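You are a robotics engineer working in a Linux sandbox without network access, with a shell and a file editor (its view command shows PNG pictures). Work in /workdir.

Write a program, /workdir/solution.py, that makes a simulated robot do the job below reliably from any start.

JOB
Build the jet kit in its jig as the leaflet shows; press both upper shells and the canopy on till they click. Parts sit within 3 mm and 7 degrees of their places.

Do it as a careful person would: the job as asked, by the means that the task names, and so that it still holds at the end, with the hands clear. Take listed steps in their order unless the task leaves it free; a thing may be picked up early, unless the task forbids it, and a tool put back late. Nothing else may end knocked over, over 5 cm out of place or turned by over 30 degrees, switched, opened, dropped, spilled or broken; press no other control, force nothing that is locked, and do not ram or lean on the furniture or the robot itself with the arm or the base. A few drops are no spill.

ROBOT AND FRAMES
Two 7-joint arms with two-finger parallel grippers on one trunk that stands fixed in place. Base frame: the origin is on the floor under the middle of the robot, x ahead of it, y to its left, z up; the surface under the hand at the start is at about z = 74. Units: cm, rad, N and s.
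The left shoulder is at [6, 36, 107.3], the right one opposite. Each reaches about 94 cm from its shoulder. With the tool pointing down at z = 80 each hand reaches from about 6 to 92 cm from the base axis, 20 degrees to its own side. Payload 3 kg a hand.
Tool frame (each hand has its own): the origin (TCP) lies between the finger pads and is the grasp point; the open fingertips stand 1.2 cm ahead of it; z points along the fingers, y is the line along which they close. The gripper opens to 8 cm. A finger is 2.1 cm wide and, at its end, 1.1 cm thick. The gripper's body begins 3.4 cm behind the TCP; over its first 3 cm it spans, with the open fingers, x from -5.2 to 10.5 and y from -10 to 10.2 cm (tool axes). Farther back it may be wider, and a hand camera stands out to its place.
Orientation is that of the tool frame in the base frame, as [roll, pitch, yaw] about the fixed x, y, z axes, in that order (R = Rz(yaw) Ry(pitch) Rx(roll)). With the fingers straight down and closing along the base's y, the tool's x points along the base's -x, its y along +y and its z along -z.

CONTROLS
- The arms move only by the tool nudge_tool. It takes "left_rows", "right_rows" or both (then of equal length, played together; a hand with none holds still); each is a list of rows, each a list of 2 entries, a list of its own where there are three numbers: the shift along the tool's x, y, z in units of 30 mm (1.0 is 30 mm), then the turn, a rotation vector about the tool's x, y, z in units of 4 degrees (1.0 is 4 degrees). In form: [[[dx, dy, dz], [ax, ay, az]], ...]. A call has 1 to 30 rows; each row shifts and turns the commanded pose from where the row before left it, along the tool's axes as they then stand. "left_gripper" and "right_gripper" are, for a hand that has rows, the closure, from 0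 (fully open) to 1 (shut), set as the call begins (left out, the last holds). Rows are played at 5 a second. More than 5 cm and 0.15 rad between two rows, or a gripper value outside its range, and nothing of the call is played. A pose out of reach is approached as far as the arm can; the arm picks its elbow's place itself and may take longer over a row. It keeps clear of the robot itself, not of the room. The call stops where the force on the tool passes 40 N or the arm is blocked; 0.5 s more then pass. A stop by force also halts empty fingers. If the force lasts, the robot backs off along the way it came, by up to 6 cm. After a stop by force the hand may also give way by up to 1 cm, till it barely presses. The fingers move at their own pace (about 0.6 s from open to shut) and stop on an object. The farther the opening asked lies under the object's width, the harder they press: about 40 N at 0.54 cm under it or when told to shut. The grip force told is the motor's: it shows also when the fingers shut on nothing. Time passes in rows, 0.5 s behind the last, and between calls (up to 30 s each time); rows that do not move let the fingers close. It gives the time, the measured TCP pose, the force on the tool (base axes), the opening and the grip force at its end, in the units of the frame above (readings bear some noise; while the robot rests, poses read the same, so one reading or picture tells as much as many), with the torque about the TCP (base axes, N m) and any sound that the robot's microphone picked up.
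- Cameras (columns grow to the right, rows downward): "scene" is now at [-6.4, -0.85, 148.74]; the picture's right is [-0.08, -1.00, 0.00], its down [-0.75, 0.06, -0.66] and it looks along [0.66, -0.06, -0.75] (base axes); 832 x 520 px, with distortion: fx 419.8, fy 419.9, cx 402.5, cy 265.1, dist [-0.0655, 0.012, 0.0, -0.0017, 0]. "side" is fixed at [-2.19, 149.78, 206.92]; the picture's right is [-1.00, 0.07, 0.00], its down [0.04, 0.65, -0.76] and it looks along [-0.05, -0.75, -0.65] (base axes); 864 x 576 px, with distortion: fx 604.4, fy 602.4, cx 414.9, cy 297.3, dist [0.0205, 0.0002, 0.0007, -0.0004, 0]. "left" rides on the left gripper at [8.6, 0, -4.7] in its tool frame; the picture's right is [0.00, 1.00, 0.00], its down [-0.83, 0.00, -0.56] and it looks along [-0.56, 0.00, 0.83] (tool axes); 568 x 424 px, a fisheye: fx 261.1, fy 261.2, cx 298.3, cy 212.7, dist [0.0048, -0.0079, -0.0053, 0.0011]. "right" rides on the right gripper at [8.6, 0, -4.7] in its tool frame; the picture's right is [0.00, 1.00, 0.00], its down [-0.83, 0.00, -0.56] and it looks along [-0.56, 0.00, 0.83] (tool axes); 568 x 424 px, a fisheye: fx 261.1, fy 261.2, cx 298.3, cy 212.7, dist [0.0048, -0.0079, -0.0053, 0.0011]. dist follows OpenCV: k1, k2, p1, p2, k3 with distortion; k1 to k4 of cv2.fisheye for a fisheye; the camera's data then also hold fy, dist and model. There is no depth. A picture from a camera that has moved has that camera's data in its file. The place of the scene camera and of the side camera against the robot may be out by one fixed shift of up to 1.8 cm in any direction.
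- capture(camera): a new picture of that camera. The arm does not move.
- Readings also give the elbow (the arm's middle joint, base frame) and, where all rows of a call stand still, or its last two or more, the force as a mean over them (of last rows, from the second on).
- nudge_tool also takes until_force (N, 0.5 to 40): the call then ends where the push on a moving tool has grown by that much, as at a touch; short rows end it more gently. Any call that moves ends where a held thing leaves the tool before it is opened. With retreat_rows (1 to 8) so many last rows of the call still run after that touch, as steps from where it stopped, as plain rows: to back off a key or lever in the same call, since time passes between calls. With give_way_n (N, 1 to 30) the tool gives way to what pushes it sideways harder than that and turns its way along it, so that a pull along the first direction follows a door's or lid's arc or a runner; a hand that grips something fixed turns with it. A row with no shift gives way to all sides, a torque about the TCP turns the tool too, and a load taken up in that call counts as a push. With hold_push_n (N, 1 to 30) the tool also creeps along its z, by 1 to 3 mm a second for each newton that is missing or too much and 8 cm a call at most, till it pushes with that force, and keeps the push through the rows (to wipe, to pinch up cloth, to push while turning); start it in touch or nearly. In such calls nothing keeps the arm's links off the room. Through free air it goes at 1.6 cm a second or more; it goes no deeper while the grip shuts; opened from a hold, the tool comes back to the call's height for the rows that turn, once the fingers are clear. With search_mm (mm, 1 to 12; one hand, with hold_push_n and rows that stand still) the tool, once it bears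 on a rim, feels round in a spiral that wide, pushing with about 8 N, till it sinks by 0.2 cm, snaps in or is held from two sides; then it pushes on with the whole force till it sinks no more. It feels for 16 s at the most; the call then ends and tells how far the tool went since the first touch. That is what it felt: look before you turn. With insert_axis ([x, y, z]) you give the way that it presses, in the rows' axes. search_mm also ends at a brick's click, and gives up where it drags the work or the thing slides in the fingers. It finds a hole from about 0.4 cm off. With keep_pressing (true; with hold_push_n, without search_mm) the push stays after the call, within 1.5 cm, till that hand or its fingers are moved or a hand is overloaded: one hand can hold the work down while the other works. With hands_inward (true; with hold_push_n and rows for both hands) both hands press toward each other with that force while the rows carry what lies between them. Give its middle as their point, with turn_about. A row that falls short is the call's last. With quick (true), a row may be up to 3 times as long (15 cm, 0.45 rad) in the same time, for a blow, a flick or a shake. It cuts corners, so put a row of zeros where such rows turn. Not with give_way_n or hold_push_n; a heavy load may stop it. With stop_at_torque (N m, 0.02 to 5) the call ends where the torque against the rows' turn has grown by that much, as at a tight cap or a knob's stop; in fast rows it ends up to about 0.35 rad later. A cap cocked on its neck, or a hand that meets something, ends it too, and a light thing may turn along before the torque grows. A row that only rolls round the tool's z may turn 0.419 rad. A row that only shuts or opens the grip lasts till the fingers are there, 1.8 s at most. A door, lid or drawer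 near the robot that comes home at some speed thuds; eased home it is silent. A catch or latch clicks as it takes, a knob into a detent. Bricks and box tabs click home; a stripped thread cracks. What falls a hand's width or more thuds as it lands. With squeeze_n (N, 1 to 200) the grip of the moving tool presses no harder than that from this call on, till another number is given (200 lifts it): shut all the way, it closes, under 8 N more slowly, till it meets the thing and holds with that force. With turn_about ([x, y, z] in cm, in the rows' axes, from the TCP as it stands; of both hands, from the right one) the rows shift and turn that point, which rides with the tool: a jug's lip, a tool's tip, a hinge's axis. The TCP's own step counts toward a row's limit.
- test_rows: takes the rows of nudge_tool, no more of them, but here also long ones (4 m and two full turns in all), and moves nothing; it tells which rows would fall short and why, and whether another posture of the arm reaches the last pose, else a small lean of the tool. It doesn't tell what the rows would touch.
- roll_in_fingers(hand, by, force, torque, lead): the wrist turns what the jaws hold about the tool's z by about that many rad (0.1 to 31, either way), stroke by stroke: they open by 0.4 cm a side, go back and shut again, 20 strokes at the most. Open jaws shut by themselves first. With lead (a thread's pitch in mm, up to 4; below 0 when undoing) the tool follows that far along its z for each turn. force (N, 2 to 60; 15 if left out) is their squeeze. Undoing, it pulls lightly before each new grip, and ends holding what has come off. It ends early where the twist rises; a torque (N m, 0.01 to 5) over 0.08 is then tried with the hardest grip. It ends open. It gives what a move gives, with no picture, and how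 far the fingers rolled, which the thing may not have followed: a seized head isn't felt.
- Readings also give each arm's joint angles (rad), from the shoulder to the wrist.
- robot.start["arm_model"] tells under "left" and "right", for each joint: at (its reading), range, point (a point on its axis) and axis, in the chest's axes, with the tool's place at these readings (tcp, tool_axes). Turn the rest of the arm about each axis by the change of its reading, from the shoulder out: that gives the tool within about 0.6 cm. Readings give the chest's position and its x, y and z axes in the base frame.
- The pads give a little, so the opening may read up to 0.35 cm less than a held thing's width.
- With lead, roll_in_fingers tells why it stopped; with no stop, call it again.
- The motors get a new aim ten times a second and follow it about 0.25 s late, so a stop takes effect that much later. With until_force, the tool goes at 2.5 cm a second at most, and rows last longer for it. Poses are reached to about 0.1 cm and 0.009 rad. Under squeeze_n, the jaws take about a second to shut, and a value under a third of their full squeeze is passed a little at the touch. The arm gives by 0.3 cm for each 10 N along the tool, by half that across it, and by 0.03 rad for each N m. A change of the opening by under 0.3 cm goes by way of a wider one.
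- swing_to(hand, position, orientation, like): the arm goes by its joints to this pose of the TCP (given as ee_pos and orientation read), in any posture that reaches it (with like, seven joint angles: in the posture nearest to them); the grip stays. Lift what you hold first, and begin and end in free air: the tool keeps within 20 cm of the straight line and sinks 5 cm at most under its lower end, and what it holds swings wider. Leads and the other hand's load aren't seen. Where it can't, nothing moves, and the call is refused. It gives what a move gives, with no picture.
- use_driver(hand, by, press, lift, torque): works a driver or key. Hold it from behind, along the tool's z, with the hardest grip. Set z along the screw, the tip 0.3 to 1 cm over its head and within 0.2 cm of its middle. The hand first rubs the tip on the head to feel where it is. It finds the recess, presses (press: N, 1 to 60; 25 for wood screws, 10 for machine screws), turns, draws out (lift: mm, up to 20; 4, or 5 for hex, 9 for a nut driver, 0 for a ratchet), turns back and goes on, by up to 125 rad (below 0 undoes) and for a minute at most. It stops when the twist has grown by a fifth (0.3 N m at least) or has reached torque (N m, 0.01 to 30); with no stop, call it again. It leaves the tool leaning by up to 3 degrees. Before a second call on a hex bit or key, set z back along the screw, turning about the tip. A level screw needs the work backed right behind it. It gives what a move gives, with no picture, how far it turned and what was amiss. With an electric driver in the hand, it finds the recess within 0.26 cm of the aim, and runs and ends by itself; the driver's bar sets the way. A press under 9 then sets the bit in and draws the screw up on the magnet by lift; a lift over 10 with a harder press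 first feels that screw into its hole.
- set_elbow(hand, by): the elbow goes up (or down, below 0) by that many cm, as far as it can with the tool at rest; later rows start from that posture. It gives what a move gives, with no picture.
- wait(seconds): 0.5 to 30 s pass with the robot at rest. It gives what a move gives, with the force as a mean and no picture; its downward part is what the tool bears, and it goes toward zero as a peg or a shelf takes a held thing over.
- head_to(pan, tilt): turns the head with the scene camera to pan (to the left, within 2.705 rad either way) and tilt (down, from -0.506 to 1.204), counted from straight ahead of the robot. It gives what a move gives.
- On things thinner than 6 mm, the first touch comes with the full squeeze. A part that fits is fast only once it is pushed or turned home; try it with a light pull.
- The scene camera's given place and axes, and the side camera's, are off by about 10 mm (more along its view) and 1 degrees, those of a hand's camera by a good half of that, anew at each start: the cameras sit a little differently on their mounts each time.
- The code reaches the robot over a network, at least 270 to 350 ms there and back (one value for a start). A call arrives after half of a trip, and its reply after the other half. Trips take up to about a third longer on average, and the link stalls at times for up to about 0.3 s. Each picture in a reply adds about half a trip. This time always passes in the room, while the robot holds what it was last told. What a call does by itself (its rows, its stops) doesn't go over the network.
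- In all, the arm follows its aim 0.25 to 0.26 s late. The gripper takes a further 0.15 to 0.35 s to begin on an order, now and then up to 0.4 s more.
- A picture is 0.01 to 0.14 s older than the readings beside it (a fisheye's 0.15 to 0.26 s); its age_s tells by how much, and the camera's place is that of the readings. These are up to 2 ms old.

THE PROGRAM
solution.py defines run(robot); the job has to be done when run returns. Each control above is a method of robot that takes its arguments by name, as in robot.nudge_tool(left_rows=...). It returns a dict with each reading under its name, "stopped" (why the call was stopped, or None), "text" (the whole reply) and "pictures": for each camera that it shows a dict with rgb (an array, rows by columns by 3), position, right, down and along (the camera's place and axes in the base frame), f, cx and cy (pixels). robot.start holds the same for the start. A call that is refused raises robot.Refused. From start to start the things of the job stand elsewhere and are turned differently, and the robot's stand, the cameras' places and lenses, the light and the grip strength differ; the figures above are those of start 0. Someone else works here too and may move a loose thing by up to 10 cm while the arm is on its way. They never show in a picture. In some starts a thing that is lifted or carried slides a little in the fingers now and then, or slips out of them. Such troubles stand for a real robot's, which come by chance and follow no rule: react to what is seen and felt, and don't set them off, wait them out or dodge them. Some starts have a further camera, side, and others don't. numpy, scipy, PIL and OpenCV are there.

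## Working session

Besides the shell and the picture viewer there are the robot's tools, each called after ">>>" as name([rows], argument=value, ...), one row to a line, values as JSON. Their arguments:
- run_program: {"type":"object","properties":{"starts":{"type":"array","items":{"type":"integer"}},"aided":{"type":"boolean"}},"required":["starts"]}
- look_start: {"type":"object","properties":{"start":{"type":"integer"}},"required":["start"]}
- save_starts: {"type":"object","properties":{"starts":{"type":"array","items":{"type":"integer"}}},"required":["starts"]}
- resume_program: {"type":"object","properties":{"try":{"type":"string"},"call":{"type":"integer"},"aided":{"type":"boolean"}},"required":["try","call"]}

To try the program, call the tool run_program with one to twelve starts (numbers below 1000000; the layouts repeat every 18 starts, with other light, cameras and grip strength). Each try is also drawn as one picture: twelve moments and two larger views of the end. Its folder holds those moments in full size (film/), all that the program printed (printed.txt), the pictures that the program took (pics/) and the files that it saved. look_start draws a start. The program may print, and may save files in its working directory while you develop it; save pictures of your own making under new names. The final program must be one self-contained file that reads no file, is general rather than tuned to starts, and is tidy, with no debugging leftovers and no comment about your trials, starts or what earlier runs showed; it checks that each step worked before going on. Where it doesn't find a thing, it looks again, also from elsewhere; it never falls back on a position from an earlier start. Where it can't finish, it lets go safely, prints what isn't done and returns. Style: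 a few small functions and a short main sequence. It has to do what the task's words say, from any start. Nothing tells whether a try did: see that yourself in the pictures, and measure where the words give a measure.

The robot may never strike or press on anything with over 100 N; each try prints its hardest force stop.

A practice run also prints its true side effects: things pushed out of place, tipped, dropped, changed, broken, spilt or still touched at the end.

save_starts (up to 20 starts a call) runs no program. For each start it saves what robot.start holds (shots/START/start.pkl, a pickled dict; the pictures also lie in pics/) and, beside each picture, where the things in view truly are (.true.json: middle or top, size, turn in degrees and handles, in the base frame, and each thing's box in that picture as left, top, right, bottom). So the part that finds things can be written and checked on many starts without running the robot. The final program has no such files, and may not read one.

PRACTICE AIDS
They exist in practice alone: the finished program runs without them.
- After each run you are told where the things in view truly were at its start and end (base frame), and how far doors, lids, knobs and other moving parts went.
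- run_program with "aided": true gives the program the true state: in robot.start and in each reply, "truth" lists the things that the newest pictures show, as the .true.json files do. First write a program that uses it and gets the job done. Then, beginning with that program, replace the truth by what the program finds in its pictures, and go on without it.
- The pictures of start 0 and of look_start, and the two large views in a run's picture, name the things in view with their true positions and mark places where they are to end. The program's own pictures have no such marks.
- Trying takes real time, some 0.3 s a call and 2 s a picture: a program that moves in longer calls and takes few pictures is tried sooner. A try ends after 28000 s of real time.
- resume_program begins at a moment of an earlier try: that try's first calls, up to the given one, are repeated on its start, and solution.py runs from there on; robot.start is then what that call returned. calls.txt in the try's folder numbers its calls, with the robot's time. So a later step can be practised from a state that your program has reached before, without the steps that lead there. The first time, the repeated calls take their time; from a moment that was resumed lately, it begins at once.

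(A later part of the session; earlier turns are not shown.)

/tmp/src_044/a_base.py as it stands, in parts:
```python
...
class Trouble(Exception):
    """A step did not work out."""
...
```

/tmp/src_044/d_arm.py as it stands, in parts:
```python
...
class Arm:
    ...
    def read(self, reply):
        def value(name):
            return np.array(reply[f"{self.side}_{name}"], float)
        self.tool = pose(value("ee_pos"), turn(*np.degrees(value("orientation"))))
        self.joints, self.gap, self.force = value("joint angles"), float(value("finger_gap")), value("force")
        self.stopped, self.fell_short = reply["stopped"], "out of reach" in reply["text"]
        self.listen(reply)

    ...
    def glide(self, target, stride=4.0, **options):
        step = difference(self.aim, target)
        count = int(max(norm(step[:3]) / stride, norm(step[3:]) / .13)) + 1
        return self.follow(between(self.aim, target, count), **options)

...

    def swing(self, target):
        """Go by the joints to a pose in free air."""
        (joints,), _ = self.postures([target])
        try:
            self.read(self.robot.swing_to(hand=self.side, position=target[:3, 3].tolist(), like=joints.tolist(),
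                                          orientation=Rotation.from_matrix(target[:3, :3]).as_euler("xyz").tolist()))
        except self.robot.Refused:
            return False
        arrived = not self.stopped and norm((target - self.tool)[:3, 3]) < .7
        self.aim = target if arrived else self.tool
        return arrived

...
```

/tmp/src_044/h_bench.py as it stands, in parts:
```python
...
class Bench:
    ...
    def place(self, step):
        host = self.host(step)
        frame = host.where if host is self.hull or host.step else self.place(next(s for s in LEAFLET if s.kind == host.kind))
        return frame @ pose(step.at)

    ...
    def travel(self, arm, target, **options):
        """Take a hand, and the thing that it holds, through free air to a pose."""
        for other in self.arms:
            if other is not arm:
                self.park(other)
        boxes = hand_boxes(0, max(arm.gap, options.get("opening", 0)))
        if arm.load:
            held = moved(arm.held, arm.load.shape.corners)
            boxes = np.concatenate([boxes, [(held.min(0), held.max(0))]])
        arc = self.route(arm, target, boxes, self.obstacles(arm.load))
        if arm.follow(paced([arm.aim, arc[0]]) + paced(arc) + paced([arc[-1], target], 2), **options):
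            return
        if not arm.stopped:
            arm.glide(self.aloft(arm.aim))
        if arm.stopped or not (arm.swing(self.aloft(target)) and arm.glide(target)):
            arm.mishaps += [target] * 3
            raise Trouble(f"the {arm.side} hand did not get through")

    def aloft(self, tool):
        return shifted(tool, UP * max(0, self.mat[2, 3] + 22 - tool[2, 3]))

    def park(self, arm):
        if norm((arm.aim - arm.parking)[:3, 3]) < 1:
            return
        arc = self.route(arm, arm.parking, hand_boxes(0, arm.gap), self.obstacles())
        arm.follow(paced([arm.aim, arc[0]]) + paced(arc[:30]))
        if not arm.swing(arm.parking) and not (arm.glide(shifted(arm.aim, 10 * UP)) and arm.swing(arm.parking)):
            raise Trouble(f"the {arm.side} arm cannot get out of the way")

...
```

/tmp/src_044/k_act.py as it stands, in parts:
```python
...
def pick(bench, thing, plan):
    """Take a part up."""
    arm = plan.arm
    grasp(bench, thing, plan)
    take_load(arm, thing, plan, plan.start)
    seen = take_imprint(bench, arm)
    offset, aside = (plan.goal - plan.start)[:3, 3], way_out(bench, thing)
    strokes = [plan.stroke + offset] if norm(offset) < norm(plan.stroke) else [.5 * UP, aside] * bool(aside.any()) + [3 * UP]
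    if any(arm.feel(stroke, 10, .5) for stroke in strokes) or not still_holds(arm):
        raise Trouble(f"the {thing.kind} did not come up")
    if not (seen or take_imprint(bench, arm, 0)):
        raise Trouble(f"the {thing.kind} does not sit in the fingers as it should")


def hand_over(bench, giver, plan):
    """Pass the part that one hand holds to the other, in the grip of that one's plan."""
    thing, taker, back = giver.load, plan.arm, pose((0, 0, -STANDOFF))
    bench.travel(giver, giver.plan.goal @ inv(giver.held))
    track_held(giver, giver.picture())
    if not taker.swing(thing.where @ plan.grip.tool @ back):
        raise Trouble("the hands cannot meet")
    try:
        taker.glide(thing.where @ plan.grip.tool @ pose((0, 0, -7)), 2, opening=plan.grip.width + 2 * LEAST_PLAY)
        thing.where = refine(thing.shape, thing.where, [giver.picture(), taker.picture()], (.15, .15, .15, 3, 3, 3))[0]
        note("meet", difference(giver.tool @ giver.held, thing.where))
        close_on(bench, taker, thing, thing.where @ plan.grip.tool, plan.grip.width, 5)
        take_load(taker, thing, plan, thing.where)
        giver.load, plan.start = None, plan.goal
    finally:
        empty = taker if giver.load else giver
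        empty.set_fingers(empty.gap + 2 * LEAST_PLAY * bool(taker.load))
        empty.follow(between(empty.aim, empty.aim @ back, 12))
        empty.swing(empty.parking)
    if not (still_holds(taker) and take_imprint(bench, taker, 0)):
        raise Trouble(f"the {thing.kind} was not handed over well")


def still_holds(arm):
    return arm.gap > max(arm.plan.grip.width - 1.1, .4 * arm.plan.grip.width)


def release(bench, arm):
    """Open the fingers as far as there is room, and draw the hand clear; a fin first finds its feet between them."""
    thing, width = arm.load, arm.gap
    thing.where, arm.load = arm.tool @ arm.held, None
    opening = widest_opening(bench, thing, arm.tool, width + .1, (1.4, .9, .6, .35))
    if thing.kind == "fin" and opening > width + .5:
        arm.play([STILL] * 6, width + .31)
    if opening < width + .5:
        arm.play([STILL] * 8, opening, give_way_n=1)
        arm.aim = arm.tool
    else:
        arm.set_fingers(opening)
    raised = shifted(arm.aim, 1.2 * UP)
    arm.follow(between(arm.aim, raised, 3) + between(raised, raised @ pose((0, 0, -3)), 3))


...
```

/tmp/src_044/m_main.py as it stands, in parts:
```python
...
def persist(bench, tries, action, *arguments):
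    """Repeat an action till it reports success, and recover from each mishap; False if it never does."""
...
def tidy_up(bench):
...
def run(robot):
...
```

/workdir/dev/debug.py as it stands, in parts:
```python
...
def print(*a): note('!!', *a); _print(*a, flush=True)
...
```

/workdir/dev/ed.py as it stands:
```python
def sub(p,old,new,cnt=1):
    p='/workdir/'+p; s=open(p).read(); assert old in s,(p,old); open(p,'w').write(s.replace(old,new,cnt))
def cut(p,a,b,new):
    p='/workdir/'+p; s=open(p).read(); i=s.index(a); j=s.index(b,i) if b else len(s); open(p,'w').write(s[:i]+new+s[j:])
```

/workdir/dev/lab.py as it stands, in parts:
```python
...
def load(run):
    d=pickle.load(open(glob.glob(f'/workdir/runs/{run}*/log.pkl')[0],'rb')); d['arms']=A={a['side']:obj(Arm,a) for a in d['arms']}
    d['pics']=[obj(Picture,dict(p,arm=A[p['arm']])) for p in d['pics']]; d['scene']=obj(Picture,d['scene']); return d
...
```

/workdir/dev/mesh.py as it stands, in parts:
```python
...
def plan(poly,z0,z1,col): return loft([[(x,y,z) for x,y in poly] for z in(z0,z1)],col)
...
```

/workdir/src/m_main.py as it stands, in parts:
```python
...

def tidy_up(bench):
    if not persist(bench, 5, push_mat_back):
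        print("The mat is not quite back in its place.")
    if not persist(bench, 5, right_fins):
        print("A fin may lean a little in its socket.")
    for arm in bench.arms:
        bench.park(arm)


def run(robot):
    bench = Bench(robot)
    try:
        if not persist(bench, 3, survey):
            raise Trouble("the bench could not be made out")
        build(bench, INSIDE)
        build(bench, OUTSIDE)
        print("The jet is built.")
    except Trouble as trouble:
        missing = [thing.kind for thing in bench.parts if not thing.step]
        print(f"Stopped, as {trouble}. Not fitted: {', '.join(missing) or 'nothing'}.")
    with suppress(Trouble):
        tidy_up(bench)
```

```bash
cd /workdir && cat > /tmp/e3.py <<'E'
exec(open('/workdir/dev/ed.py').read())
cut('src/h_bench.py','''        if not arm.stopped:
            arm.glide(self.aloft(arm.aim))''','''    def aloft''','''        if not arm.stopped:
            arm.glide(self.aloft(arm.aim))
        if arm.stopped or not (arm.swing(self.aloft(target)) and arm.glide(target)):
            arm.mishaps += [target] * (1 if arm.stopped else 3)
            slipped = arm.load and not arm.still_holds()
            raise Trouble(f"the {arm.load.kind} slipped out of the fingers" if slipped else f"the {arm.side} hand did not get through")

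''')
cut('src/k_act.py','def still_holds(arm):','def release(','')
sub('src/k_act.py','still_holds(arm)','arm.still_holds()',99)
sub('src/k_act.py','still_holds(taker)','taker.still_holds()',99)
sub('src/d_arm.py','''    def swing(self, target):''','''    def still_holds(self):
        return self.gap > max(self.plan.grip.width - 1.1, .4 * self.plan.grip.width)

    def swing(self, target):''')
cut('src/m_main.py','def tidy_up(bench):','def run(robot)','''def tidy_up(bench):
    """Put the mat back, set the fins upright, see that the latches hold, and take the hands away."""
    for chore, complaint in ((push_mat_back, "The mat is not quite back in its place."),
                             (right_fins, "A fin may lean a little in its socket."),
                             (press_latches, "A shell or the canopy may not be latched.")):
        if not persist(bench, 5, chore):
            print(complaint)
    for arm in bench.arms:
        bench.park(arm)


''')
sub('src/m_main.py','''    with suppress(Trouble):
        tidy_up(bench)''','''    try:
        tidy_up(bench)
    except Trouble as trouble:
        print(f"Not tidied up, as {trouble}.")''')
E
python3 /tmp/e3.py; grep -n "still_holds" src/*.py dev/drops.py; cat src/e_fit.py src/f_find.py; grep -n '#' src/b_shapes.py
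```

```text
src/d_arm.py:136:    def still_holds(self):
src/h_bench.py:143:            slipped = arm.load and not arm.still_holds()
src/k_act.py:63:    if any(arm.feel(stroke, 10, .5) for stroke in strokes) or not arm.still_holds():
src/k_act.py:88:    if not (taker.still_holds() and take_imprint(bench, taker, 0)):
src/k_act.py:140:        if not arm.still_holds():
src/k_act.py:278:        if arm.load and arm.still_holds():


# ---------------------------------------------------------------- matching shapes to pictures

NOTHING = np.zeros((0, 3, 3))


def edges_beside(picture, points, along, reach):
    """Across each edge point: pixels per cm of shift, and the offsets and strengths of the picture's edges."""
    pixels = picture.project(points[:, None] + np.vstack([np.zeros(3), .05 * np.eye(3)]))
    slope = (pixels[:, 1:] - pixels[:, :1]) / .05
    tangent = unit(np.einsum("ni,nij->nj", along, slope))
    normal, steps = tangent[:, ::-1] * (-1, 1), np.arange(-reach - 1, reach + 1.1, .5)
    line = pixels[:, :1] + normal[:, None] * steps[:, None]
    profile = sum(picture.sample(picture.plain, line + k * tangent[:, None]).astype(np.float32) for k in (-1, 0, 1)) / 3
    change = norm(profile[:, 2:] - profile[:, :-2], axis=2) / (profile.mean((1, 2))[:, None] + 25)
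    before, at, after = change[:, :-2], change[:, 1:-1], change[:, 2:]
    peak = (at >= before) & (at > after)
    offsets = steps[2:-2] + peak * .25 * (before - after) / np.minimum(before - 2 * at + after, -1e-9)
    return dot(slope, normal[:, None]), offsets, peak * at ** 2 / (at ** 2 + .12 ** 2)


def refine(shape, guess, pictures, spread, axes=np.eye(3), reaches=(7, 4, 2), others=NOTHING):
    """Move a shape till its edges lie on those in the pictures; gives the pose and the share of edges found.

    spread says how far the guess may be out along (cm) and about (degrees) the given axes.
    """
    where, total, support = guess, np.zeros(6), 0
    stiffness = np.diag(4 / np.r_[spread[:3], np.radians(spread[3:])] ** 2)
    for reach in reaches:
        pivot, parts = pose(moved(where, shape.centre), axes), []
        for picture in pictures:
            points, along, weight = shape.visible_edges(where, picture, others)
            if len(points):
                points = moved(where, points)
                slope, offsets, strength = edges_beside(picture, points, along @ where[:3, :3].T, reach)
                parts.append((np.c_[slope @ axes, np.cross(points - pivot[:3, 3], slope) @ axes], offsets, strength, weight))
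        if not parts:
            return guess, 0
        slope, offsets, strength, weight = map(np.concatenate, zip(*parts))
        step = np.zeros(6)
        for blur in np.geomspace(.45 * reach, .7, 8):
            pull = strength * np.exp(-.5 * ((offsets - (slope @ step)[:, None]) / blur) ** 2)
            found = pull.sum(1)
            weighted = slope.T * weight / (found + .15)
            step = np.linalg.solve(weighted * found @ slope + stiffness, weighted @ dot(pull, offsets) - stiffness @ total)
        where, total = pivot @ twist(step) @ inv(pivot) @ where, total + step
        support = np.average(np.minimum(found, 1), weights=weight)
    return where, support


class Imprint:
    """The edges of a held part just as one picture shows them; it serves as the part's shape in later pictures."""

    def __init__(self, shape, where, picture):
        self.seen, self.support = refine(shape, where, [picture], (.08, .04, .04, 1, 1, 1), picture.tool[:3, :3], (4, 2))
        points, along, _ = shape.visible_edges(self.seen, picture, NOTHING)
        points, along = moved(self.seen, points), along @ self.seen[:3, :3].T
        slope, offsets, strength = edges_beside(picture, points, along, 2)
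        best = np.arange(len(points)), (strength * np.exp(-offsets ** 2 / 12)).argmax(1)
        points, plain = points + slope * (offsets[best] / dot(slope, slope))[:, None], strength[best] > .25
        self.centre, self.edges, self.along = shape.centre, moved(inv(where), points[plain]), along[plain] @ where[:3, :3]

    def visible_edges(self, *_):
        return self.edges, self.along, np.ones(len(self.edges))


# ---------------------------------------------------------------- finding parts

CELL = .25
TALLEST_TEMPLATE = 4.5
SHAKY_RESTS = {"canopy": [turn(x=180)], "fin": [turn(y=76), turn(y=-130)]}


@cache
def rests(kind):
    """The ways a part can lie on a level surface, upright first."""
    shape = SHAPES[kind]
    hull, found = ConvexHull(shape.corners), [pose((0, 0, -shape.corners[:, 2].min()))]
    for face in hull.equations[np.argsort(-hull.equations[:, 3])]:
        axes = Rotation.align_vectors([-UP], [face[:3]])[0].as_matrix()
        points, centre = shape.corners @ axes.T, axes @ shape.centre
        feet = points[points[:, 2] < points[:, 2].min() + .08]
        margin = -(ConvexHull(feet[:, :2], qhull_options="QJ").equations @ np.r_[centre[:2], 1]).max()
        alike = [rest[2, :3] @ same[:3, :3] @ axes[2] > .97 for rest in found for same in symmetries(kind)]
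        if margin > .2 * (centre[2] - feet[0, 2]) and not any(alike) and (kind not in ROUND or abs(axes[2, 0]) > .9):
            found.append(pose((0, 0, -points[:, 2].min()), axes))
    return found + [pose((0, 0, -(shape.corners @ axes[2]).min()), axes) for axes in SHAKY_RESTS.get(kind, [])]


def leanings(shape, rest, both_ways):
    """Poses in which a part leans out of a rest about one of its axes, or also about both."""
    steps = np.minimum(20, np.degrees(2.6 / np.ptp(moved(rest, shape.corners), axis=0)[1::-1]))
    angles = itertools.product(*(step * np.arange(-(28 // step), 28 // step + 1) for step in steps))
    poses = [pose(axes=turn(x, y)) @ rest for x, y in angles if (x or y) and (both_ways or not x * y)]
    return [shifted(where, -UP * moved(where, shape.corners)[:, 2].min()) for where in poses]


def spread_out(items, count):
    return items[np.linspace(0, len(items) - 1, min(count, len(items))).astype(int)]


@cache
def templates(kind, tumbled):
    """For each rest of a part its template, and those that lean out of it: for the upright rest or, if it has tumbled, for any."""
    shape = SHAPES[kind]
    return [(template(shape, rest), [template(shape, where) for where in leanings(shape, rest, tumbled) if tumbled or not count])
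            for count, rest in enumerate(rests(kind))]


def template(shape, rest):
    """What shows of a resting part from above (skin and paints, edges and ways, the ground around), and its underside."""
    rest, span = shifted(rest, -moved(rest, shape.centre) * (1, 1, 0)), np.arange(-12, 12, .2)
    eye, cloud = moved(inv(rest), (0, 0, 40)), moved(rest, shape.cloud)
    skin = np.flatnonzero(~hidden(shape.skin, eye, shape.triangles) & (np.abs(shape.normals @ rest[2, :3]) > .3))
    edges = np.flatnonzero(~hidden(shape.edges, eye, shape.triangles) & (np.abs(shape.along @ rest[2, :3]) < .7)
                           & (shape.outline(eye) | shape.sharp))
    skin, edges, around = spread_out(skin, 50), spread_out(edges, 60), lattice(span, span, [0]).reshape(-1, 3)
    distance = KDTree(cloud * (1, 1, 0)).query(around, distance_upper_bound=1)[0]
    along, cloud = shape.along[edges] @ rest[:3, :3].T, cloud[cloud[:, 2].argsort()]
    underside = cloud[np.unique((2.5 * cloud[:, :2] / shape.radius).round(), axis=0, return_index=True)[1]]
    return (moved(rest, shape.skin[skin]), shape.paints[skin], moved(rest, shape.edges[edges]),
            np.degrees(np.arctan2(along[:, 1], along[:, 0])), around[spread_out(np.flatnonzero(np.abs(distance - .7) < .1), 30)],
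            underside, rest)


class Sweep:
    """What a set of pictures shows on levels over a patch of the bench: paints, ways of edges and bare ground.

    A part may lie on the ground or, in a sweep with some rise, up to so high on other things.
    """

    def __init__(self, pictures, mat, corners, margin=11, rise=0):
        corners = np.clip(corners, *TABLE_CORNERS)
        self.xs, self.ys = (np.arange(low - margin, high + margin, CELL) for low, high in corners.T)
        self.pictures, self.mat, self.spots, self.rise = pictures, mat, lattice(self.xs, self.ys, [0])[:, :, 0], rise
        self.levels, self.inside = np.arange(-MAT_THICKNESS, rise + TALLEST_TEMPLATE + .1, .5), within(corners, self.spots)
        total = np.zeros((len(self.levels), len(self.xs), len(self.ys), len(PAINTS) + 3), np.float32)
        for picture in pictures:
            self.add(total, picture)
        total /= total[..., -1:] + .01
        *paints, cosine, sine, _ = np.moveaxis(total, -1, 0)
        ways = [np.float16(np.cos(angle) * cosine + np.sin(angle) * sine) for angle in np.arange(8) * np.pi / 4]
        self.volume = np.stack([np.maximum(*paints[:2]), *paints[1:], *ways], out=np.empty((len(PAINTS) + 8, *sine.shape), np.float16))
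        self.edginess = cv2.blur(np.hypot(cosine, sine)[2:7].mean(0), (7, 7)) * self.inside

    def add(self, total, picture):
        eye = moved(inv(self.mat), picture.eye)
        near = tuple(slice(*np.searchsorted(axis, (at - 1.2 * eye[2], at + 1.2 * eye[2])))
                     for axis, at in zip((self.xs, self.ys), eye))
        spots, smooth = self.spots[near], cv2.GaussianBlur(picture.plain, (0, 0), 1).astype(np.float32)
        if min(spots.shape[:2]) < 3:
            return
        weight = np.float32(1 + (norm(spots[..., :2] - eye[:2], axis=-1) / eye[2]) ** 2) ** -4
        odds = odds_table()[picture.tones(self.mat)]
        for level, z in zip(total, self.levels):
            pixels = picture.project(moved(self.mat, spots + z * UP))
            view = picture.sample(smooth, pixels)
            across, along = np.gradient(view, axis=(0, 1)) / (view.mean(2, keepdims=True) + 25)
            edge = np.dstack([dot(along, along) - dot(across, across), -2 * dot(across, along)])
            edge /= np.hypot(edge[..., :1], edge[..., 1:]) + .08 ** 2
            layers = np.dstack([picture.sample(odds, pixels) / np.float32(255), edge, np.ones_like(weight)])
            level[near] += layers * (weight * picture.shows(pixels))[..., None]

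    def cells(self, offsets):
        return (offsets[:, :2] / CELL).round().astype(int) @ (len(self.ys), 1)

    def relief(self, points):
        """The height over each spot of the ground or of the highest of some points."""
        heights = np.float32(np.where(within(MAT_CORNERS, self.spots), 0, -MAT_THICKNESS))
        points = points[within(self.spots[[0, -1], [0, -1], :2], points)]
        np.maximum.at(heights.ravel(), self.cells(points - self.spots[0, 0]), points[:, 2] - .2)
        return cv2.morphologyEx(heights, cv2.MORPH_CLOSE, np.ones((3, 3))).ravel()

    def likely_spots(self, shape, taken):
        """Spots where the middle of a shape may be: away from taken points or, in a sweep with some rise, close to them."""
        clearance = KDTree(taken * (1, 1, 0)).query(self.spots, distance_upper_bound=shape.radius)[0]
        if self.rise:
            return self.spots[self.inside & (clearance < shape.radius)]
        paints = self.volume[np.bincount(shape.paints).argmax(), 1:7].mean(0, np.float32)
        promise = cv2.dilate(cv2.blur(paints, (5, 5)) + .2, np.ones((7, 7))) * np.minimum(self.edginess, .2) * (clearance > .8)
        return self.spots.reshape(-1, 3)[np.argsort(-promise.ravel())[:min(7000, np.count_nonzero(promise > 0))]]

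    def matches(self, pattern, spots, relief, yaws):
        """The best spots for a template that is let down onto a relief, at each yaw, with their scores."""
        skin, paints, edges, ways, around, underside, rest = pattern
        points, flat, cells = np.vstack([skin, around, edges]), self.volume.ravel(), self.cells(spots - self.spots[0, 0])[:, None]
        weights = np.float32(np.concatenate([np.full(len(p), w / len(p)) for p, w in ((skin, 1.5), (around, .8), (edges, 2))]))
        levels = (2 * np.clip(points[:, 2], 0, TALLEST_TEMPLATE)).round().astype(int)
        for yaw in yaws if len(spots) else ():
            bases = (relief[cells + self.cells(underside @ turn(z=yaw).T)] - np.float32(underside[:, 2])).max(1)
            bases = np.clip((2 * bases).round() / 2, -MAT_THICKNESS, self.rise)
            starts = cells + np.searchsorted(self.levels, bases)[:, None] * len(relief)
            channels = np.r_[paints, 0 * around[:, 0], len(PAINTS) + ((ways + yaw) / 22.5).round() % 8].astype(int)
            offsets = (channels * len(self.levels) + levels) * len(relief) + self.cells(points @ turn(z=yaw).T)
            some = np.argsort(-flat[starts + offsets[::5]] @ weights[::5])[:300]
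            scores = flat[starts[some] + offsets] @ weights
            for _ in range(3):
                best = some[scores.argmax()]
                yield scores.max(), pose(spots[best] + bases[best] * UP, turn(z=yaw)) @ rest
                scores[norm(spots[some] - spots[best], axis=1) < 2.5] = -9

    def proposals(self, kind, taken):
        """For each rest of a part its few best sites, each with some poses (in the mat's frame)."""
        shape, sites = SHAPES[kind], []
        spots, yaws = self.likely_spots(shape, taken), np.arange(0, 360, 360 / (int(14 * shape.radius) + 6))
        uneven = within(MAT_CORNERS, spots, -shape.radius) & ~within(MAT_CORNERS, spots, 1) | (self.rise > 0)
        relief = self.relief(taken if self.rise else taken[:0])
        for flat, leaning in templates(kind, self.rise > 0):
            for patterns, allowed in (([flat], spots), (leaning, spots[uneven])):
                found = [match for pattern in patterns for match in self.matches(pattern, allowed, relief, yaws)]
                sites += best_sites(kind, found, 3 if sites else 5)
        return sites


def best_sites(kind, found, count):
    """Scored poses of a part gathered into the best sites, with up to four different poses at each."""
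    shape, sites = SHAPES[kind], []
    for _, where in sorted(found, key=lambda entry: -entry[0])[:3000]:
        centre = moved(where, shape.centre)
        poses = next((poses for middle, poses in sites if norm((middle - centre)[:2]) < 2.5), None)
        if poses is None and len(sites) < count:
            sites.append((centre, [where]))
        elif poses and len(poses) < 4 and all(apart(kind, where, other) > .2 * shape.radius + .5 for other in poses):
            poses.append(where)
    return [poses for _, poses in sites]


def apart(kind, first, second):
    """How far the corners of a part lie apart, at most, between two poses."""
    corners = spread_out(SHAPES[kind].corners, 16)
    return min(norm(moved(first @ same, corners) - moved(second, corners), axis=1).max() for same in symmetries(kind))


def likeness(shape, where, pictures, mat, others=NOTHING):
    """How well the colours in the pictures agree with the paints of a shape."""
    chosen, agreed, total = spread_out(np.arange(len(shape.skin)), 400), 0, 1e-6
    for picture in pictures:
        seen = chosen[shape.in_sight(shape.skin[chosen], where, picture, others)]
        if len(seen):
            points = moved(where, shape.skin[seen])
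            facing = np.abs(dot(unit(points - picture.eye), shape.normals[seen] @ where[:3, :3].T))
            columns, rows = picture.project(points).round().astype(int).T
            odds = odds_table()[picture.tones(mat)[rows, columns], shape.paints[seen]]
            agreed, total = agreed + facing @ odds / 255, total + facing.sum()
    return agreed / total


@dataclass
class Match:
    where: np.ndarray
    quality: float


NO_MATCH = Match(np.eye(4), 0)


def nearest(pictures, point, count=4):
    showing = [picture for picture in pictures if picture.shows(picture.project(point[None]))[0]]
    return sorted(showing, key=lambda picture: norm(picture.eye - point))[:count]


def matched(kind, guess, pictures, mat, spread=(.5, .5, .4, 8, 8, 8), others=NOTHING):
    shape = SHAPES[kind]
    pictures = nearest(pictures, moved(guess, shape.centre))
    where, support = refine(shape, guess, pictures, spread, others=others)
    upright = where[2, 2] > .8 or kind in ROUND
    return Match(where, support * likeness(shape, where, pictures, mat, others) * (1 if upright else .85))


def best_of(matches):
    return max(matches, key=lambda match: match.quality, default=NO_MATCH)


def exposure(shape, where, pictures, others):
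    """The share of a shape's outside that other things leave in sight."""
    points = spread_out(shape.skin, 150)
    free, seen = (sum(shape.in_sight(points, where, picture, triangles).sum() for picture in pictures)
                  for triangles in (NOTHING, others))
    return seen / max(free, 1)


def search(kind, sweep, taken, hiders, centres):
    """The best match for a part in a sweep, away from the centres of other things; hiders gives their triangles near a point."""
    def tried(guess):
        centre = moved(sweep.mat @ guess, SHAPES[kind].centre)
        pictures, others = nearest(sweep.pictures, centre), hiders(centre)
        match = matched(kind, sweep.mat @ guess, pictures, sweep.mat, others=others)
        if any(norm(moved(match.where, SHAPES[kind].centre) - other) < .8 for other in centres):
            return NO_MATCH
        return Match(match.where, match.quality * min(1, exposure(SHAPES[kind], match.where, pictures, others) / .7) ** 2)
    sites = sorted(((tried(first), others) for first, *others in sweep.proposals(kind, taken)), key=lambda site: -site[0].quality)
    return best_of(match for first, guesses in sites[:4] for match in [first, *map(tried, guesses)])
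3:# ---------------------------------------------------------------- shapes
132:# Log brightness, log red/green and log blue/green under a standard light, and how much each of them varies.
```

```bash
cd /workdir && rm -rf /tmp/src_045 && cp -r src /tmp/src_045 && ./final.sh && OMP_NUM_THREADS=1 python3 -c "import solution" && rm -rf __pycache__ && cp solution.py /tmp/final_045.py && grep -n -E "open\(|pickle|truth|import " solution.py
```

```text
lines 2490 longest 138 note 0
8:import itertools
9:import re
10:from contextlib import suppress
11:from dataclasses import dataclass
12:from functools import cache, cached_property
14:import cv2
15:import numpy as np
16:from numpy.linalg import inv, norm
17:from scipy.spatial import ConvexHull, KDTree
18:from scipy.spatial.transform import Rotation
```

>>> run_program(starts=[198,199,200,202,203,205,206,208])

```text
start 198: the program ran to its end; ended at 2106 s after 1053 calls; force stops 0; side effects: none; picture: runs/045_start198/film.png
truly, at the start (base frame, cm): nose ballast middle [56.5, 39.0, 74.7], turned -143.0 degrees; cockpit tub middle [46.5, -14.3, 75.0], turned 83.0 degrees; ejection seat middle [47.3, 2.3, 75.5], turned -3.0 degrees; ejection seat middle [47.2, -8.3, 75.5], turned -111.0 degrees; air intake middle [64.4, 16.6, 76.1], turned -160.0 degrees; jet engine middle [54.5, -11.2, 76.0], turned -180.0 degrees; exhaust nozzle middle [53.0, -29.1, 76.1], turned 18.0 degrees; port kit wing middle [72.8, -31.0, 76.7], turned -90.0 degrees; tail fin middle [52.5, -41.9, 77.9], turned -90.0 degrees; air intake middle [57.7, 7.2, 76.1], turned -148.0 degrees; jet engine middle [54.5, -21.0, 76.0], turned -180.0 degrees; exhaust nozzle middle [53.0, -34.9, 76.1], turned 18.0 degrees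; starboard kit wing middle [71.7, -41.0, 76.7], turned -90.0 degrees; tail fin middle [57.3, -41.9, 77.9], turned -90.0 degrees; spar carrier middle [72.7, 22.0, 76.2], turned -90.0 degrees; tailplane middle [71.9, 35.8, 75.9], turned -151.0 degrees
truly, at the end (base frame, cm): nose ballast middle [65.5, 8.7, 78.3], turned 90.0 degrees; cockpit tub middle [65.5, 4.1, 78.6], turned -90.0 degrees; ejection seat middle [65.5, 5.4, 79.5], turned -90.0 degrees; ejection seat middle [65.5, 2.6, 79.5], turned -90.0 degrees; air intake middle [62.4, 2.4, 78.7], turned -90.0 degrees; jet engine middle [67.2, -10.9, 78.6], turned 179.0 degrees; exhaust nozzle middle [67.3, -20.2, 78.7], turned 180.0 degrees; port kit wing middle [55.5, -6.3, 78.4], turned -90.0 degrees; tail fin middle [63.0, -16.1, 83.3], turned -90.0 degrees; air intake middle [68.6, 2.5, 78.7], turned -90.0 degrees; jet engine middle [63.9, -10.9, 78.6], turned 1.0 degrees; exhaust nozzle middle [63.9, -20.2, 78.7], turned 0.0 degrees; starboard kit wing middle [75.6, -6.4, 78.4], turned -90.0 degrees; tail fin middle [68.2, -16.1, 83.3], turned -90.0 degrees; spar carrier middle [65.6, -5.3, 78.8], turned -90.0 degrees; tailplane middle [65.5, -18.0, 78.5], turned -90.0 degrees
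Trying again, as the fingers met something on their way round the tub.
Trying again, as the rear shell slipped out of the fingers.
The jet is built.

start 199: the program ran to its end; ended at 2103 s after 996 calls; force stops 0; side effects: none; picture: runs/045_start199/film.png
truly, at the start (base frame, cm): nose ballast middle [67.8, -6.4, 75.7], turned 107.0 degrees; cockpit tub middle [73.5, 38.5, 76.0], turned -64.0 degrees; ejection seat middle [73.6, 33.2, 76.5], turned 176.0 degrees; ejection seat middle [80.2, -13.4, 76.5], turned -169.0 degrees; air intake middle [64.5, 34.7, 76.1], turned -15.0 degrees; jet engine middle [64.5, -1.2, 76.0], turned -180.0 degrees; exhaust nozzle middle [63.0, -19.1, 76.1], turned 18.0 degrees; port kit wing middle [82.8, -21.0, 76.7], turned -90.0 degrees; tail fin middle [62.5, -31.9, 77.9], turned -90.0 degrees; air intake middle [64.9, 14.8, 76.1], turned 73.0 degrees; jet engine middle [64.5, -11.0, 76.0], turned -180.0 degrees; exhaust nozzle middle [63.0, -24.9, 76.1], turned 18.0 degrees; starboard kit wing middle [81.7, -31.0, 76.7], turned -90.0 degrees; tail fin middle [67.3, -31.9, 77.9], turned -90.0 degrees; spar carrier middle [89.9, 32.0, 76.2], turned -70.0 degrees; tailplane middle [88.0, 48.1, 75.3], turned -145.0 degrees
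truly, at the end (base frame, cm): nose ballast middle [74.9, 18.7, 78.3], turned 90.0 degrees; cockpit tub middle [75.0, 14.1, 78.6], turned -90.0 degrees; ejection seat middle [74.9, 15.3, 79.5], turned -90.0 degrees; ejection seat middle [75.0, 12.6, 79.5], turned -90.0 degrees; air intake middle [71.9, 12.4, 78.7], turned -89.0 degrees; jet engine middle [76.8, -0.9, 78.6], turned 1.0 degrees; exhaust nozzle middle [76.9, -10.2, 78.7], turned 1.0 degrees; port kit wing middle [65.0, 3.6, 78.4], turned -89.0 degrees; tail fin middle [72.5, -6.1, 83.3], turned -89.0 degrees; air intake middle [78.1, 12.5, 78.7], turned -90.0 degrees; jet engine middle [73.5, -0.9, 78.6], turned -180.0 degrees; exhaust nozzle middle [73.5, -10.2, 78.7], turned 178.0 degrees; starboard kit wing middle [85.1, 3.6, 78.4], turned -90.0 degrees; tail fin middle [77.9, -6.1, 83.3], turned -89.0 degrees; spar carrier middle [75.1, 4.7, 78.8], turned -90.0 degrees; tailplane middle [75.1, -8.0, 78.5], turned -90.0 degrees
Trying again, as the fingers did not close on the intake.
The jet is built.

start 200: the program ran to its end; ended at 2524 s after 1154 calls; force stops 0; side effects: none; picture: runs/045_start200/film.png
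truly, at the start (base frame, cm): nose ballast middle [76.5, 4.6, 75.7], turned 39.0 degrees; cockpit tub middle [42.1, 6.5, 75.0], turned 90.0 degrees; ejection seat middle [53.6, -23.9, 76.5], turned -44.0 degrees; ejection seat middle [75.4, -2.1, 76.5], turned -4.0 degrees; air intake middle [49.3, 35.4, 75.1], turned -16.0 degrees; jet engine middle [49.5, -16.2, 76.0], turned -180.0 degrees; exhaust nozzle middle [48.0, -34.1, 76.1], turned 18.0 degrees; port kit wing middle [67.8, -36.0, 76.7], turned -90.0 degrees; tail fin middle [47.5, -46.9, 77.9], turned -90.0 degrees; air intake middle [63.1, 20.0, 76.1], turned 62.0 degrees; jet engine middle [49.5, -26.0, 76.0], turned -180.0 degrees; exhaust nozzle middle [48.0, -39.9, 76.1], turned 18.0 degrees; starboard kit wing middle [66.7, -46.0, 76.7], turned -90.0 degrees; tail fin middle [52.3, -46.9, 77.9], turned -90.0 degrees; spar carrier middle [72.0, 17.6, 76.2], turned -26.0 degrees; tailplane middle [70.0, 34.2, 75.0], turned -82.0 degrees
truly, at the end (base frame, cm): nose ballast middle [60.6, 3.7, 78.3], turned 91.0 degrees; cockpit tub middle [60.7, -0.9, 78.6], turned -89.0 degrees; ejection seat middle [60.7, -2.5, 79.5], turned -89.0 degrees; ejection seat middle [60.7, 0.3, 79.5], turned -89.0 degrees; air intake middle [57.6, -2.6, 78.7], turned -89.0 degrees; jet engine middle [62.4, -15.9, 78.6], turned 1.0 degrees; exhaust nozzle middle [62.6, -25.2, 78.7], turned -179.0 degrees; port kit wing middle [50.7, -11.6, 78.4], turned -89.0 degrees; tail fin middle [58.3, -21.2, 83.3], turned -89.0 degrees; air intake middle [63.8, -2.6, 78.7], turned -89.0 degrees; jet engine middle [59.2, -15.9, 78.6], turned 1.0 degrees; exhaust nozzle middle [59.2, -25.3, 78.7], turned 1.0 degrees; starboard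 kit wing middle [70.9, -11.4, 78.4], turned -89.0 degrees; tail fin middle [63.5, -21.1, 83.3], turned -89.0 degrees; spar carrier middle [60.8, -10.3, 78.8], turned -89.0 degrees; tailplane middle [60.9, -23.1, 78.5], turned -89.0 degrees
Trying again, as the ballast slipped out of the fingers.
Trying again, as the canopy slipped out of the fingers.
The jet is built.

start 202: the program ran to its end; ended at 1987 s after 940 calls; force stops 0; side effects: none; picture: runs/045_start202/film.png
truly, at the start (base frame, cm): nose ballast middle [40.7, 21.3, 75.7], turned -57.0 degrees; cockpit tub middle [38.8, 11.5, 76.0], turned -29.0 degrees; ejection seat middle [43.2, 39.6, 76.5], turned 37.0 degrees; ejection seat middle [54.7, 42.1, 76.5], turned 144.0 degrees; air intake middle [46.9, 20.8, 76.1], turned -33.0 degrees; jet engine middle [44.5, 3.8, 76.0], turned 180.0 degrees; exhaust nozzle middle [43.0, -14.1, 76.1], turned 18.0 degrees; port kit wing middle [62.8, -16.0, 76.7], turned -90.0 degrees; tail fin middle [42.5, -27.0, 77.9], turned -90.0 degrees; air intake middle [48.3, 36.2, 76.1], turned 33.0 degrees; jet engine middle [44.5, -6.0, 76.0], turned 180.0 degrees; exhaust nozzle middle [43.0, -19.9, 76.1], turned 18.0 degrees; starboard kit wing middle [61.7, -26.0, 76.7], turned -90.0 degrees; tail fin middle [47.3, -27.0, 77.9], turned -90.0 degrees; spar carrier middle [74.2, 35.9, 75.7], turned -75.0 degrees; tailplane middle [60.7, 57.9, 74.9], turned 133.0 degrees
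truly, at the end (base frame, cm): nose ballast middle [55.5, 23.5, 78.3], turned -89.0 degrees; cockpit tub middle [55.5, 18.9, 78.6], turned -90.0 degrees; ejection seat middle [55.5, 17.4, 79.5], turned -89.0 degrees; ejection seat middle [55.5, 20.2, 79.5], turned -90.0 degrees; air intake middle [58.6, 17.2, 78.7], turned -90.0 degrees; jet engine middle [57.2, 3.9, 78.6], turned 180.0 degrees; exhaust nozzle middle [57.2, -5.4, 78.7], turned 180.0 degrees; port kit wing middle [45.5, 8.4, 78.4], turned -90.0 degrees; tail fin middle [53.0, -1.4, 83.3], turned -90.0 degrees; air intake middle [52.4, 17.2, 78.7], turned -90.0 degrees; jet engine middle [53.8, 3.9, 78.6], turned 2.0 degrees; exhaust nozzle middle [53.8, -5.4, 78.7], turned 180.0 degrees; starboard kit wing middle [65.5, 8.3, 78.4], turned -90.0 degrees; tail fin middle [58.2, -1.3, 83.3], turned -90.0 degrees; spar carrier middle [55.5, 9.5, 78.8], turned -90.0 degrees; tailplane middle [55.5, -3.3, 78.5], turned -90.0 degrees
The jet is built.

start 203: the program ran to its end; ended at 2561 s after 1240 calls; force stops 0; side effects: none; picture: runs/045_start203/film.png
truly, at the start (base frame, cm): nose ballast middle [75.4, 8.3, 75.7], turned -8.0 degrees; cockpit tub middle [54.8, 34.3, 76.0], turned -99.0 degrees; ejection seat middle [58.4, -23.3, 76.5], turned -68.0 degrees; ejection seat middle [44.0, -8.0, 76.5], turned 66.0 degrees; air intake middle [62.5, 20.2, 76.1], turned 179.0 degrees; jet engine middle [49.5, -6.2, 76.0], turned -180.0 degrees; exhaust nozzle middle [48.0, -24.1, 76.1], turned 18.0 degrees; port kit wing middle [67.8, -26.0, 76.7], turned -90.0 degrees; tail fin middle [47.5, -36.9, 77.9], turned -90.0 degrees; air intake middle [46.7, 6.3, 76.1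], turned 125.0 degrees; jet engine middle [49.5, -16.0, 76.0], turned -180.0 degrees; exhaust nozzle middle [48.0, -29.9, 76.1], turned 18.0 degrees; starboard kit wing middle [66.7, -36.0, 76.7], turned -90.0 degrees; tail fin middle [52.3, -36.9, 77.9], turned -90.0 degrees; spar carrier middle [74.0, 29.8, 76.2], turned 107.0 degrees; tailplane middle [72.0, 47.6, 74.9], turned 49.0 degrees
truly, at the end (base frame, cm): nose ballast middle [60.7, 13.8, 78.4], turned 91.0 degrees; cockpit tub middle [60.7, 9.1, 78.6], turned -90.0 degrees; ejection seat middle [60.7, 7.7, 79.5], turned -90.0 degrees; ejection seat middle [60.7, 10.4, 79.5], turned -90.0 degrees; air intake middle [63.8, 7.5, 78.7], turned -90.0 degrees; jet engine middle [62.3, -5.8, 78.6], turned 179.0 degrees; exhaust nozzle middle [62.5, -15.2, 78.7], turned 3.0 degrees; port kit wing middle [50.7, -1.3, 78.4], turned -90.0 degrees; tail fin middle [58.2, -11.2, 83.3], turned -90.0 degrees; air intake middle [57.6, 7.5, 78.7], turned -90.0 degrees; jet engine middle [59.1, -5.8, 78.6], turned 180.0 degrees; exhaust nozzle middle [59.1, -15.2, 78.7], turned 0.0 degrees; starboard kit wing middle [70.8, -1.4, 78.4], turned -90.0 degrees; tail fin middle [63.4, -11.1, 83.3], turned -90.0 degrees; spar carrier middle [60.8, -0.3, 78.8], turned 90.0 degrees; tailplane middle [60.7, -13.0, 78.5], turned -90.0 degrees
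Trying again, as the tub slipped out of the fingers.
Trying again, as the ballast slipped out of the fingers.
Trying again, as the ballast does not go in.
Trying again, as the intake slipped out of the fingers.
The jet is built.

start 205: the program ran to its end; ended at 1962 s after 959 calls; force stops 0; side effects: none; picture: runs/045_start205/film.png
truly, at the start (base frame, cm): nose ballast middle [62.0, 3.2, 75.7], turned -10.0 degrees; cockpit tub middle [38.0, 35.9, 75.9], turned 25.0 degrees; ejection seat middle [66.5, 5.6, 76.5], turned 36.0 degrees; ejection seat middle [36.3, -21.4, 75.5], turned 116.0 degrees; air intake middle [46.3, 35.1, 76.1], turned 8.0 degrees; jet engine middle [44.5, -11.2, 76.0], turned 180.0 degrees; exhaust nozzle middle [43.0, -29.1, 76.1], turned 18.0 degrees; port kit wing middle [62.8, -31.0, 76.7], turned -90.0 degrees; tail fin middle [42.5, -42.0, 77.9], turned -90.0 degrees; air intake middle [36.7, 0.5, 75.1], turned 85.0 degrees; jet engine middle [44.5, -21.0, 76.0], turned 180.0 degrees; exhaust nozzle middle [43.0, -34.9, 76.1], turned 18.0 degrees; starboard kit wing middle [61.7, -41.0, 76.7], turned -90.0 degrees; tail fin middle [47.3, -42.0, 77.9], turned -90.0 degrees; spar carrier middle [62.7, 22.0, 76.2], turned -90.0 degrees; tailplane middle [61.7, 32.0, 75.9], turned -90.0 degrees
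truly, at the end (base frame, cm): nose ballast middle [55.7, 8.7, 78.3], turned -90.0 degrees; cockpit tub middle [55.7, 4.1, 78.6], turned -90.0 degrees; ejection seat middle [55.7, 5.3, 79.5], turned -90.0 degrees; ejection seat middle [55.7, 2.6, 79.5], turned -90.0 degrees; air intake middle [52.6, 2.4, 78.7], turned -90.0 degrees; jet engine middle [57.5, -10.9, 78.6], turned 180.0 degrees; exhaust nozzle middle [57.4, -20.2, 78.7], turned 0.0 degrees; port kit wing middle [45.6, -6.4, 78.4], turned -89.0 degrees; tail fin middle [53.2, -16.2, 83.3], turned -90.0 degrees; air intake middle [58.7, 2.5, 78.7], turned -90.0 degrees; jet engine middle [53.9, -10.9, 78.6], turned 0.0 degrees; exhaust nozzle middle [54.0, -20.2, 78.7], turned 0.0 degrees; starboard kit wing middle [65.7, -6.4, 78.4], turned -90.0 degrees; tail fin middle [58.3, -16.1, 83.3], turned -90.0 degrees; spar carrier middle [55.7, -5.3, 78.8], turned -90.0 degrees; tailplane middle [55.7, -18.1, 78.5], turned -90.0 degrees
Trying again, as the front shell did not come up.
The jet is built.

start 206: the program ran to its end; ended at 1837 s after 911 calls; force stops 0; side effects: none; picture: runs/045_start206/film.png
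truly, at the start (base frame, cm): nose ballast middle [58.8, 6.2, 75.7], turned 8.0 degrees; cockpit tub middle [51.4, 10.1, 76.0], turned 82.0 degrees; ejection seat middle [61.8, 30.2, 76.5], turned -6.0 degrees; ejection seat middle [59.8, -27.0, 76.5], turned 131.0 degrees; air intake middle [72.7, 24.2, 76.1], turned 115.0 degrees; jet engine middle [54.5, -1.2, 76.0], turned 180.0 degrees; exhaust nozzle middle [53.0, -19.1, 76.1], turned 18.0 degrees; port kit wing middle [72.8, -21.0, 76.7], turned -90.0 degrees; tail fin middle [52.5, -32.0, 77.9], turned -90.0 degrees; air intake middle [78.9, 17.9, 76.1], turned 25.0 degrees; jet engine middle [54.5, -11.0, 76.0], turned 180.0 degrees; exhaust nozzle middle [53.0, -24.9, 76.1], turned 18.0 degrees; starboard kit wing middle [71.7, -31.0, 76.7], turned -90.0 degrees; tail fin middle [57.3, -32.0, 77.9], turned -90.0 degrees; spar carrier middle [72.7, 32.0, 76.2], turned -90.0 degrees; tailplane middle [51.2, 45.6, 75.9], turned 180.0 degrees
truly, at the end (base frame, cm): cockpit tub middle [65.6, 14.1, 78.6], turned -90.0 degrees; ejection seat middle [65.6, 15.4, 79.5], turned -90.0 degrees; ejection seat middle [65.6, 12.6, 79.5], turned -90.0 degrees; air intake middle [62.5, 12.4, 78.7], turned -90.0 degrees; exhaust nozzle middle [67.3, -10.2, 78.7], turned 0.0 degrees; port kit wing middle [55.5, 3.7, 78.4], turned -90.0 degrees; tail fin middle [63.0, -6.2, 83.3], turned -90.0 degrees; air intake middle [68.7, 12.4, 78.7], turned -90.0 degrees; exhaust nozzle middle [63.9, -10.2, 78.7], turned 0.0 degrees; starboard kit wing middle [75.7, 3.4, 78.4], turned -91.0 degrees; tail fin middle [68.2, -6.1, 83.3], turned -90.0 degrees; spar carrier middle [65.6, 4.7, 78.8], turned -91.0 degrees; tailplane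 middle [65.6, -8.1, 78.5], turned -90.0 degrees; nose cone middle [65.6, 23.1, 78.2], turned 88.0 degrees; upper fuselage middle [65.6, 0.6, 79.6], turned -90.0 degrees; cockpit shell middle [65.6, 14.9, 79.0], turned -90.0 degrees
The jet is built.

start 208: the program ran to its end; ended at 2087 s after 1023 calls; force stops 0; side effects: none; picture: runs/045_start208/film.png
truly, at the start (base frame, cm): nose ballast middle [30.7, -8.2, 75.7], turned -143.0 degrees; cockpit tub middle [26.4, 13.0, 75.0], turned -90.0 degrees; ejection seat middle [38.4, 32.1, 76.5], turned -107.0 degrees; ejection seat middle [47.6, -13.3, 76.5], turned -91.0 degrees; air intake middle [55.0, 19.6, 76.1], turned 2.0 degrees; jet engine middle [34.5, -1.2, 76.0], turned 180.0 degrees; exhaust nozzle middle [33.0, -19.1, 76.1], turned 18.0 degrees; port kit wing middle [52.8, -21.0, 76.7], turned -90.0 degrees; tail fin middle [32.5, -32.0, 77.9], turned -90.0 degrees; air intake middle [36.4, 11.1, 76.1], turned 130.0 degrees; jet engine middle [34.5, -11.0, 76.0], turned 180.0 degrees; exhaust nozzle middle [33.0, -24.9, 76.1], turned 18.0 degrees; starboard kit wing middle [51.7, -31.0, 76.7], turned -90.0 degrees; tail fin middle [37.3, -32.0, 77.9], turned -90.0 degrees; spar carrier middle [53.3, 33.1, 76.2], turned -104.0 degrees; tailplane middle [51.7, 42.0, 75.9], turned -90.0 degrees
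truly, at the end (base frame, cm): nose ballast middle [45.6, 18.6, 78.3], turned 90.0 degrees; cockpit tub middle [45.6, 14.0, 78.6], turned -90.0 degrees; ejection seat middle [45.6, 15.3, 79.5], turned -90.0 degrees; ejection seat middle [45.6, 12.5, 79.5], turned -90.0 degrees; air intake middle [48.7, 12.4, 78.7], turned -90.0 degrees; jet engine middle [47.4, -0.9, 78.6], turned 25.0 degrees; exhaust nozzle middle [47.3, -10.2, 78.7], turned 8.0 degrees; port kit wing middle [35.4, 3.7, 78.4], turned -90.0 degrees; tail fin middle [43.0, -6.2, 83.3], turned -90.0 degrees; air intake middle [42.5, 12.4, 78.7], turned -90.0 degrees; jet engine middle [43.8, -1.0, 78.6], turned 0.0 degrees; exhaust nozzle middle [43.9, -10.2, 78.7], turned 179.0 degrees; starboard kit wing middle [55.6, 3.4, 78.4], turned -91.0 degrees; tail fin middle [48.2, -6.2, 83.3], turned -90.0 degrees; spar carrier middle [45.5, 4.7, 78.8], turned -90.0 degrees; tailplane middle [45.6, -8.1, 78.5], turned -90.0 degrees
Trying again, as the fingers did not close on the ballast.
The jet is built.
```

```bash
cd /workdir; cmp solution.py /tmp/final_045.py && echo same; wc -l solution.py; ls -d *045* runs/*045* tries/*045* 2>/dev/null | head -20; free -g
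```

```text
same
2490 solution.py
runs/045_start198
runs/045_start199
runs/045_start200
runs/045_start202
runs/045_start203
runs/045_start205
runs/045_start206
runs/045_start208
               total        used        free      shared  buff/cache   available
Mem:               3           0           2           0           0           3
Swap:              0           0           0
```

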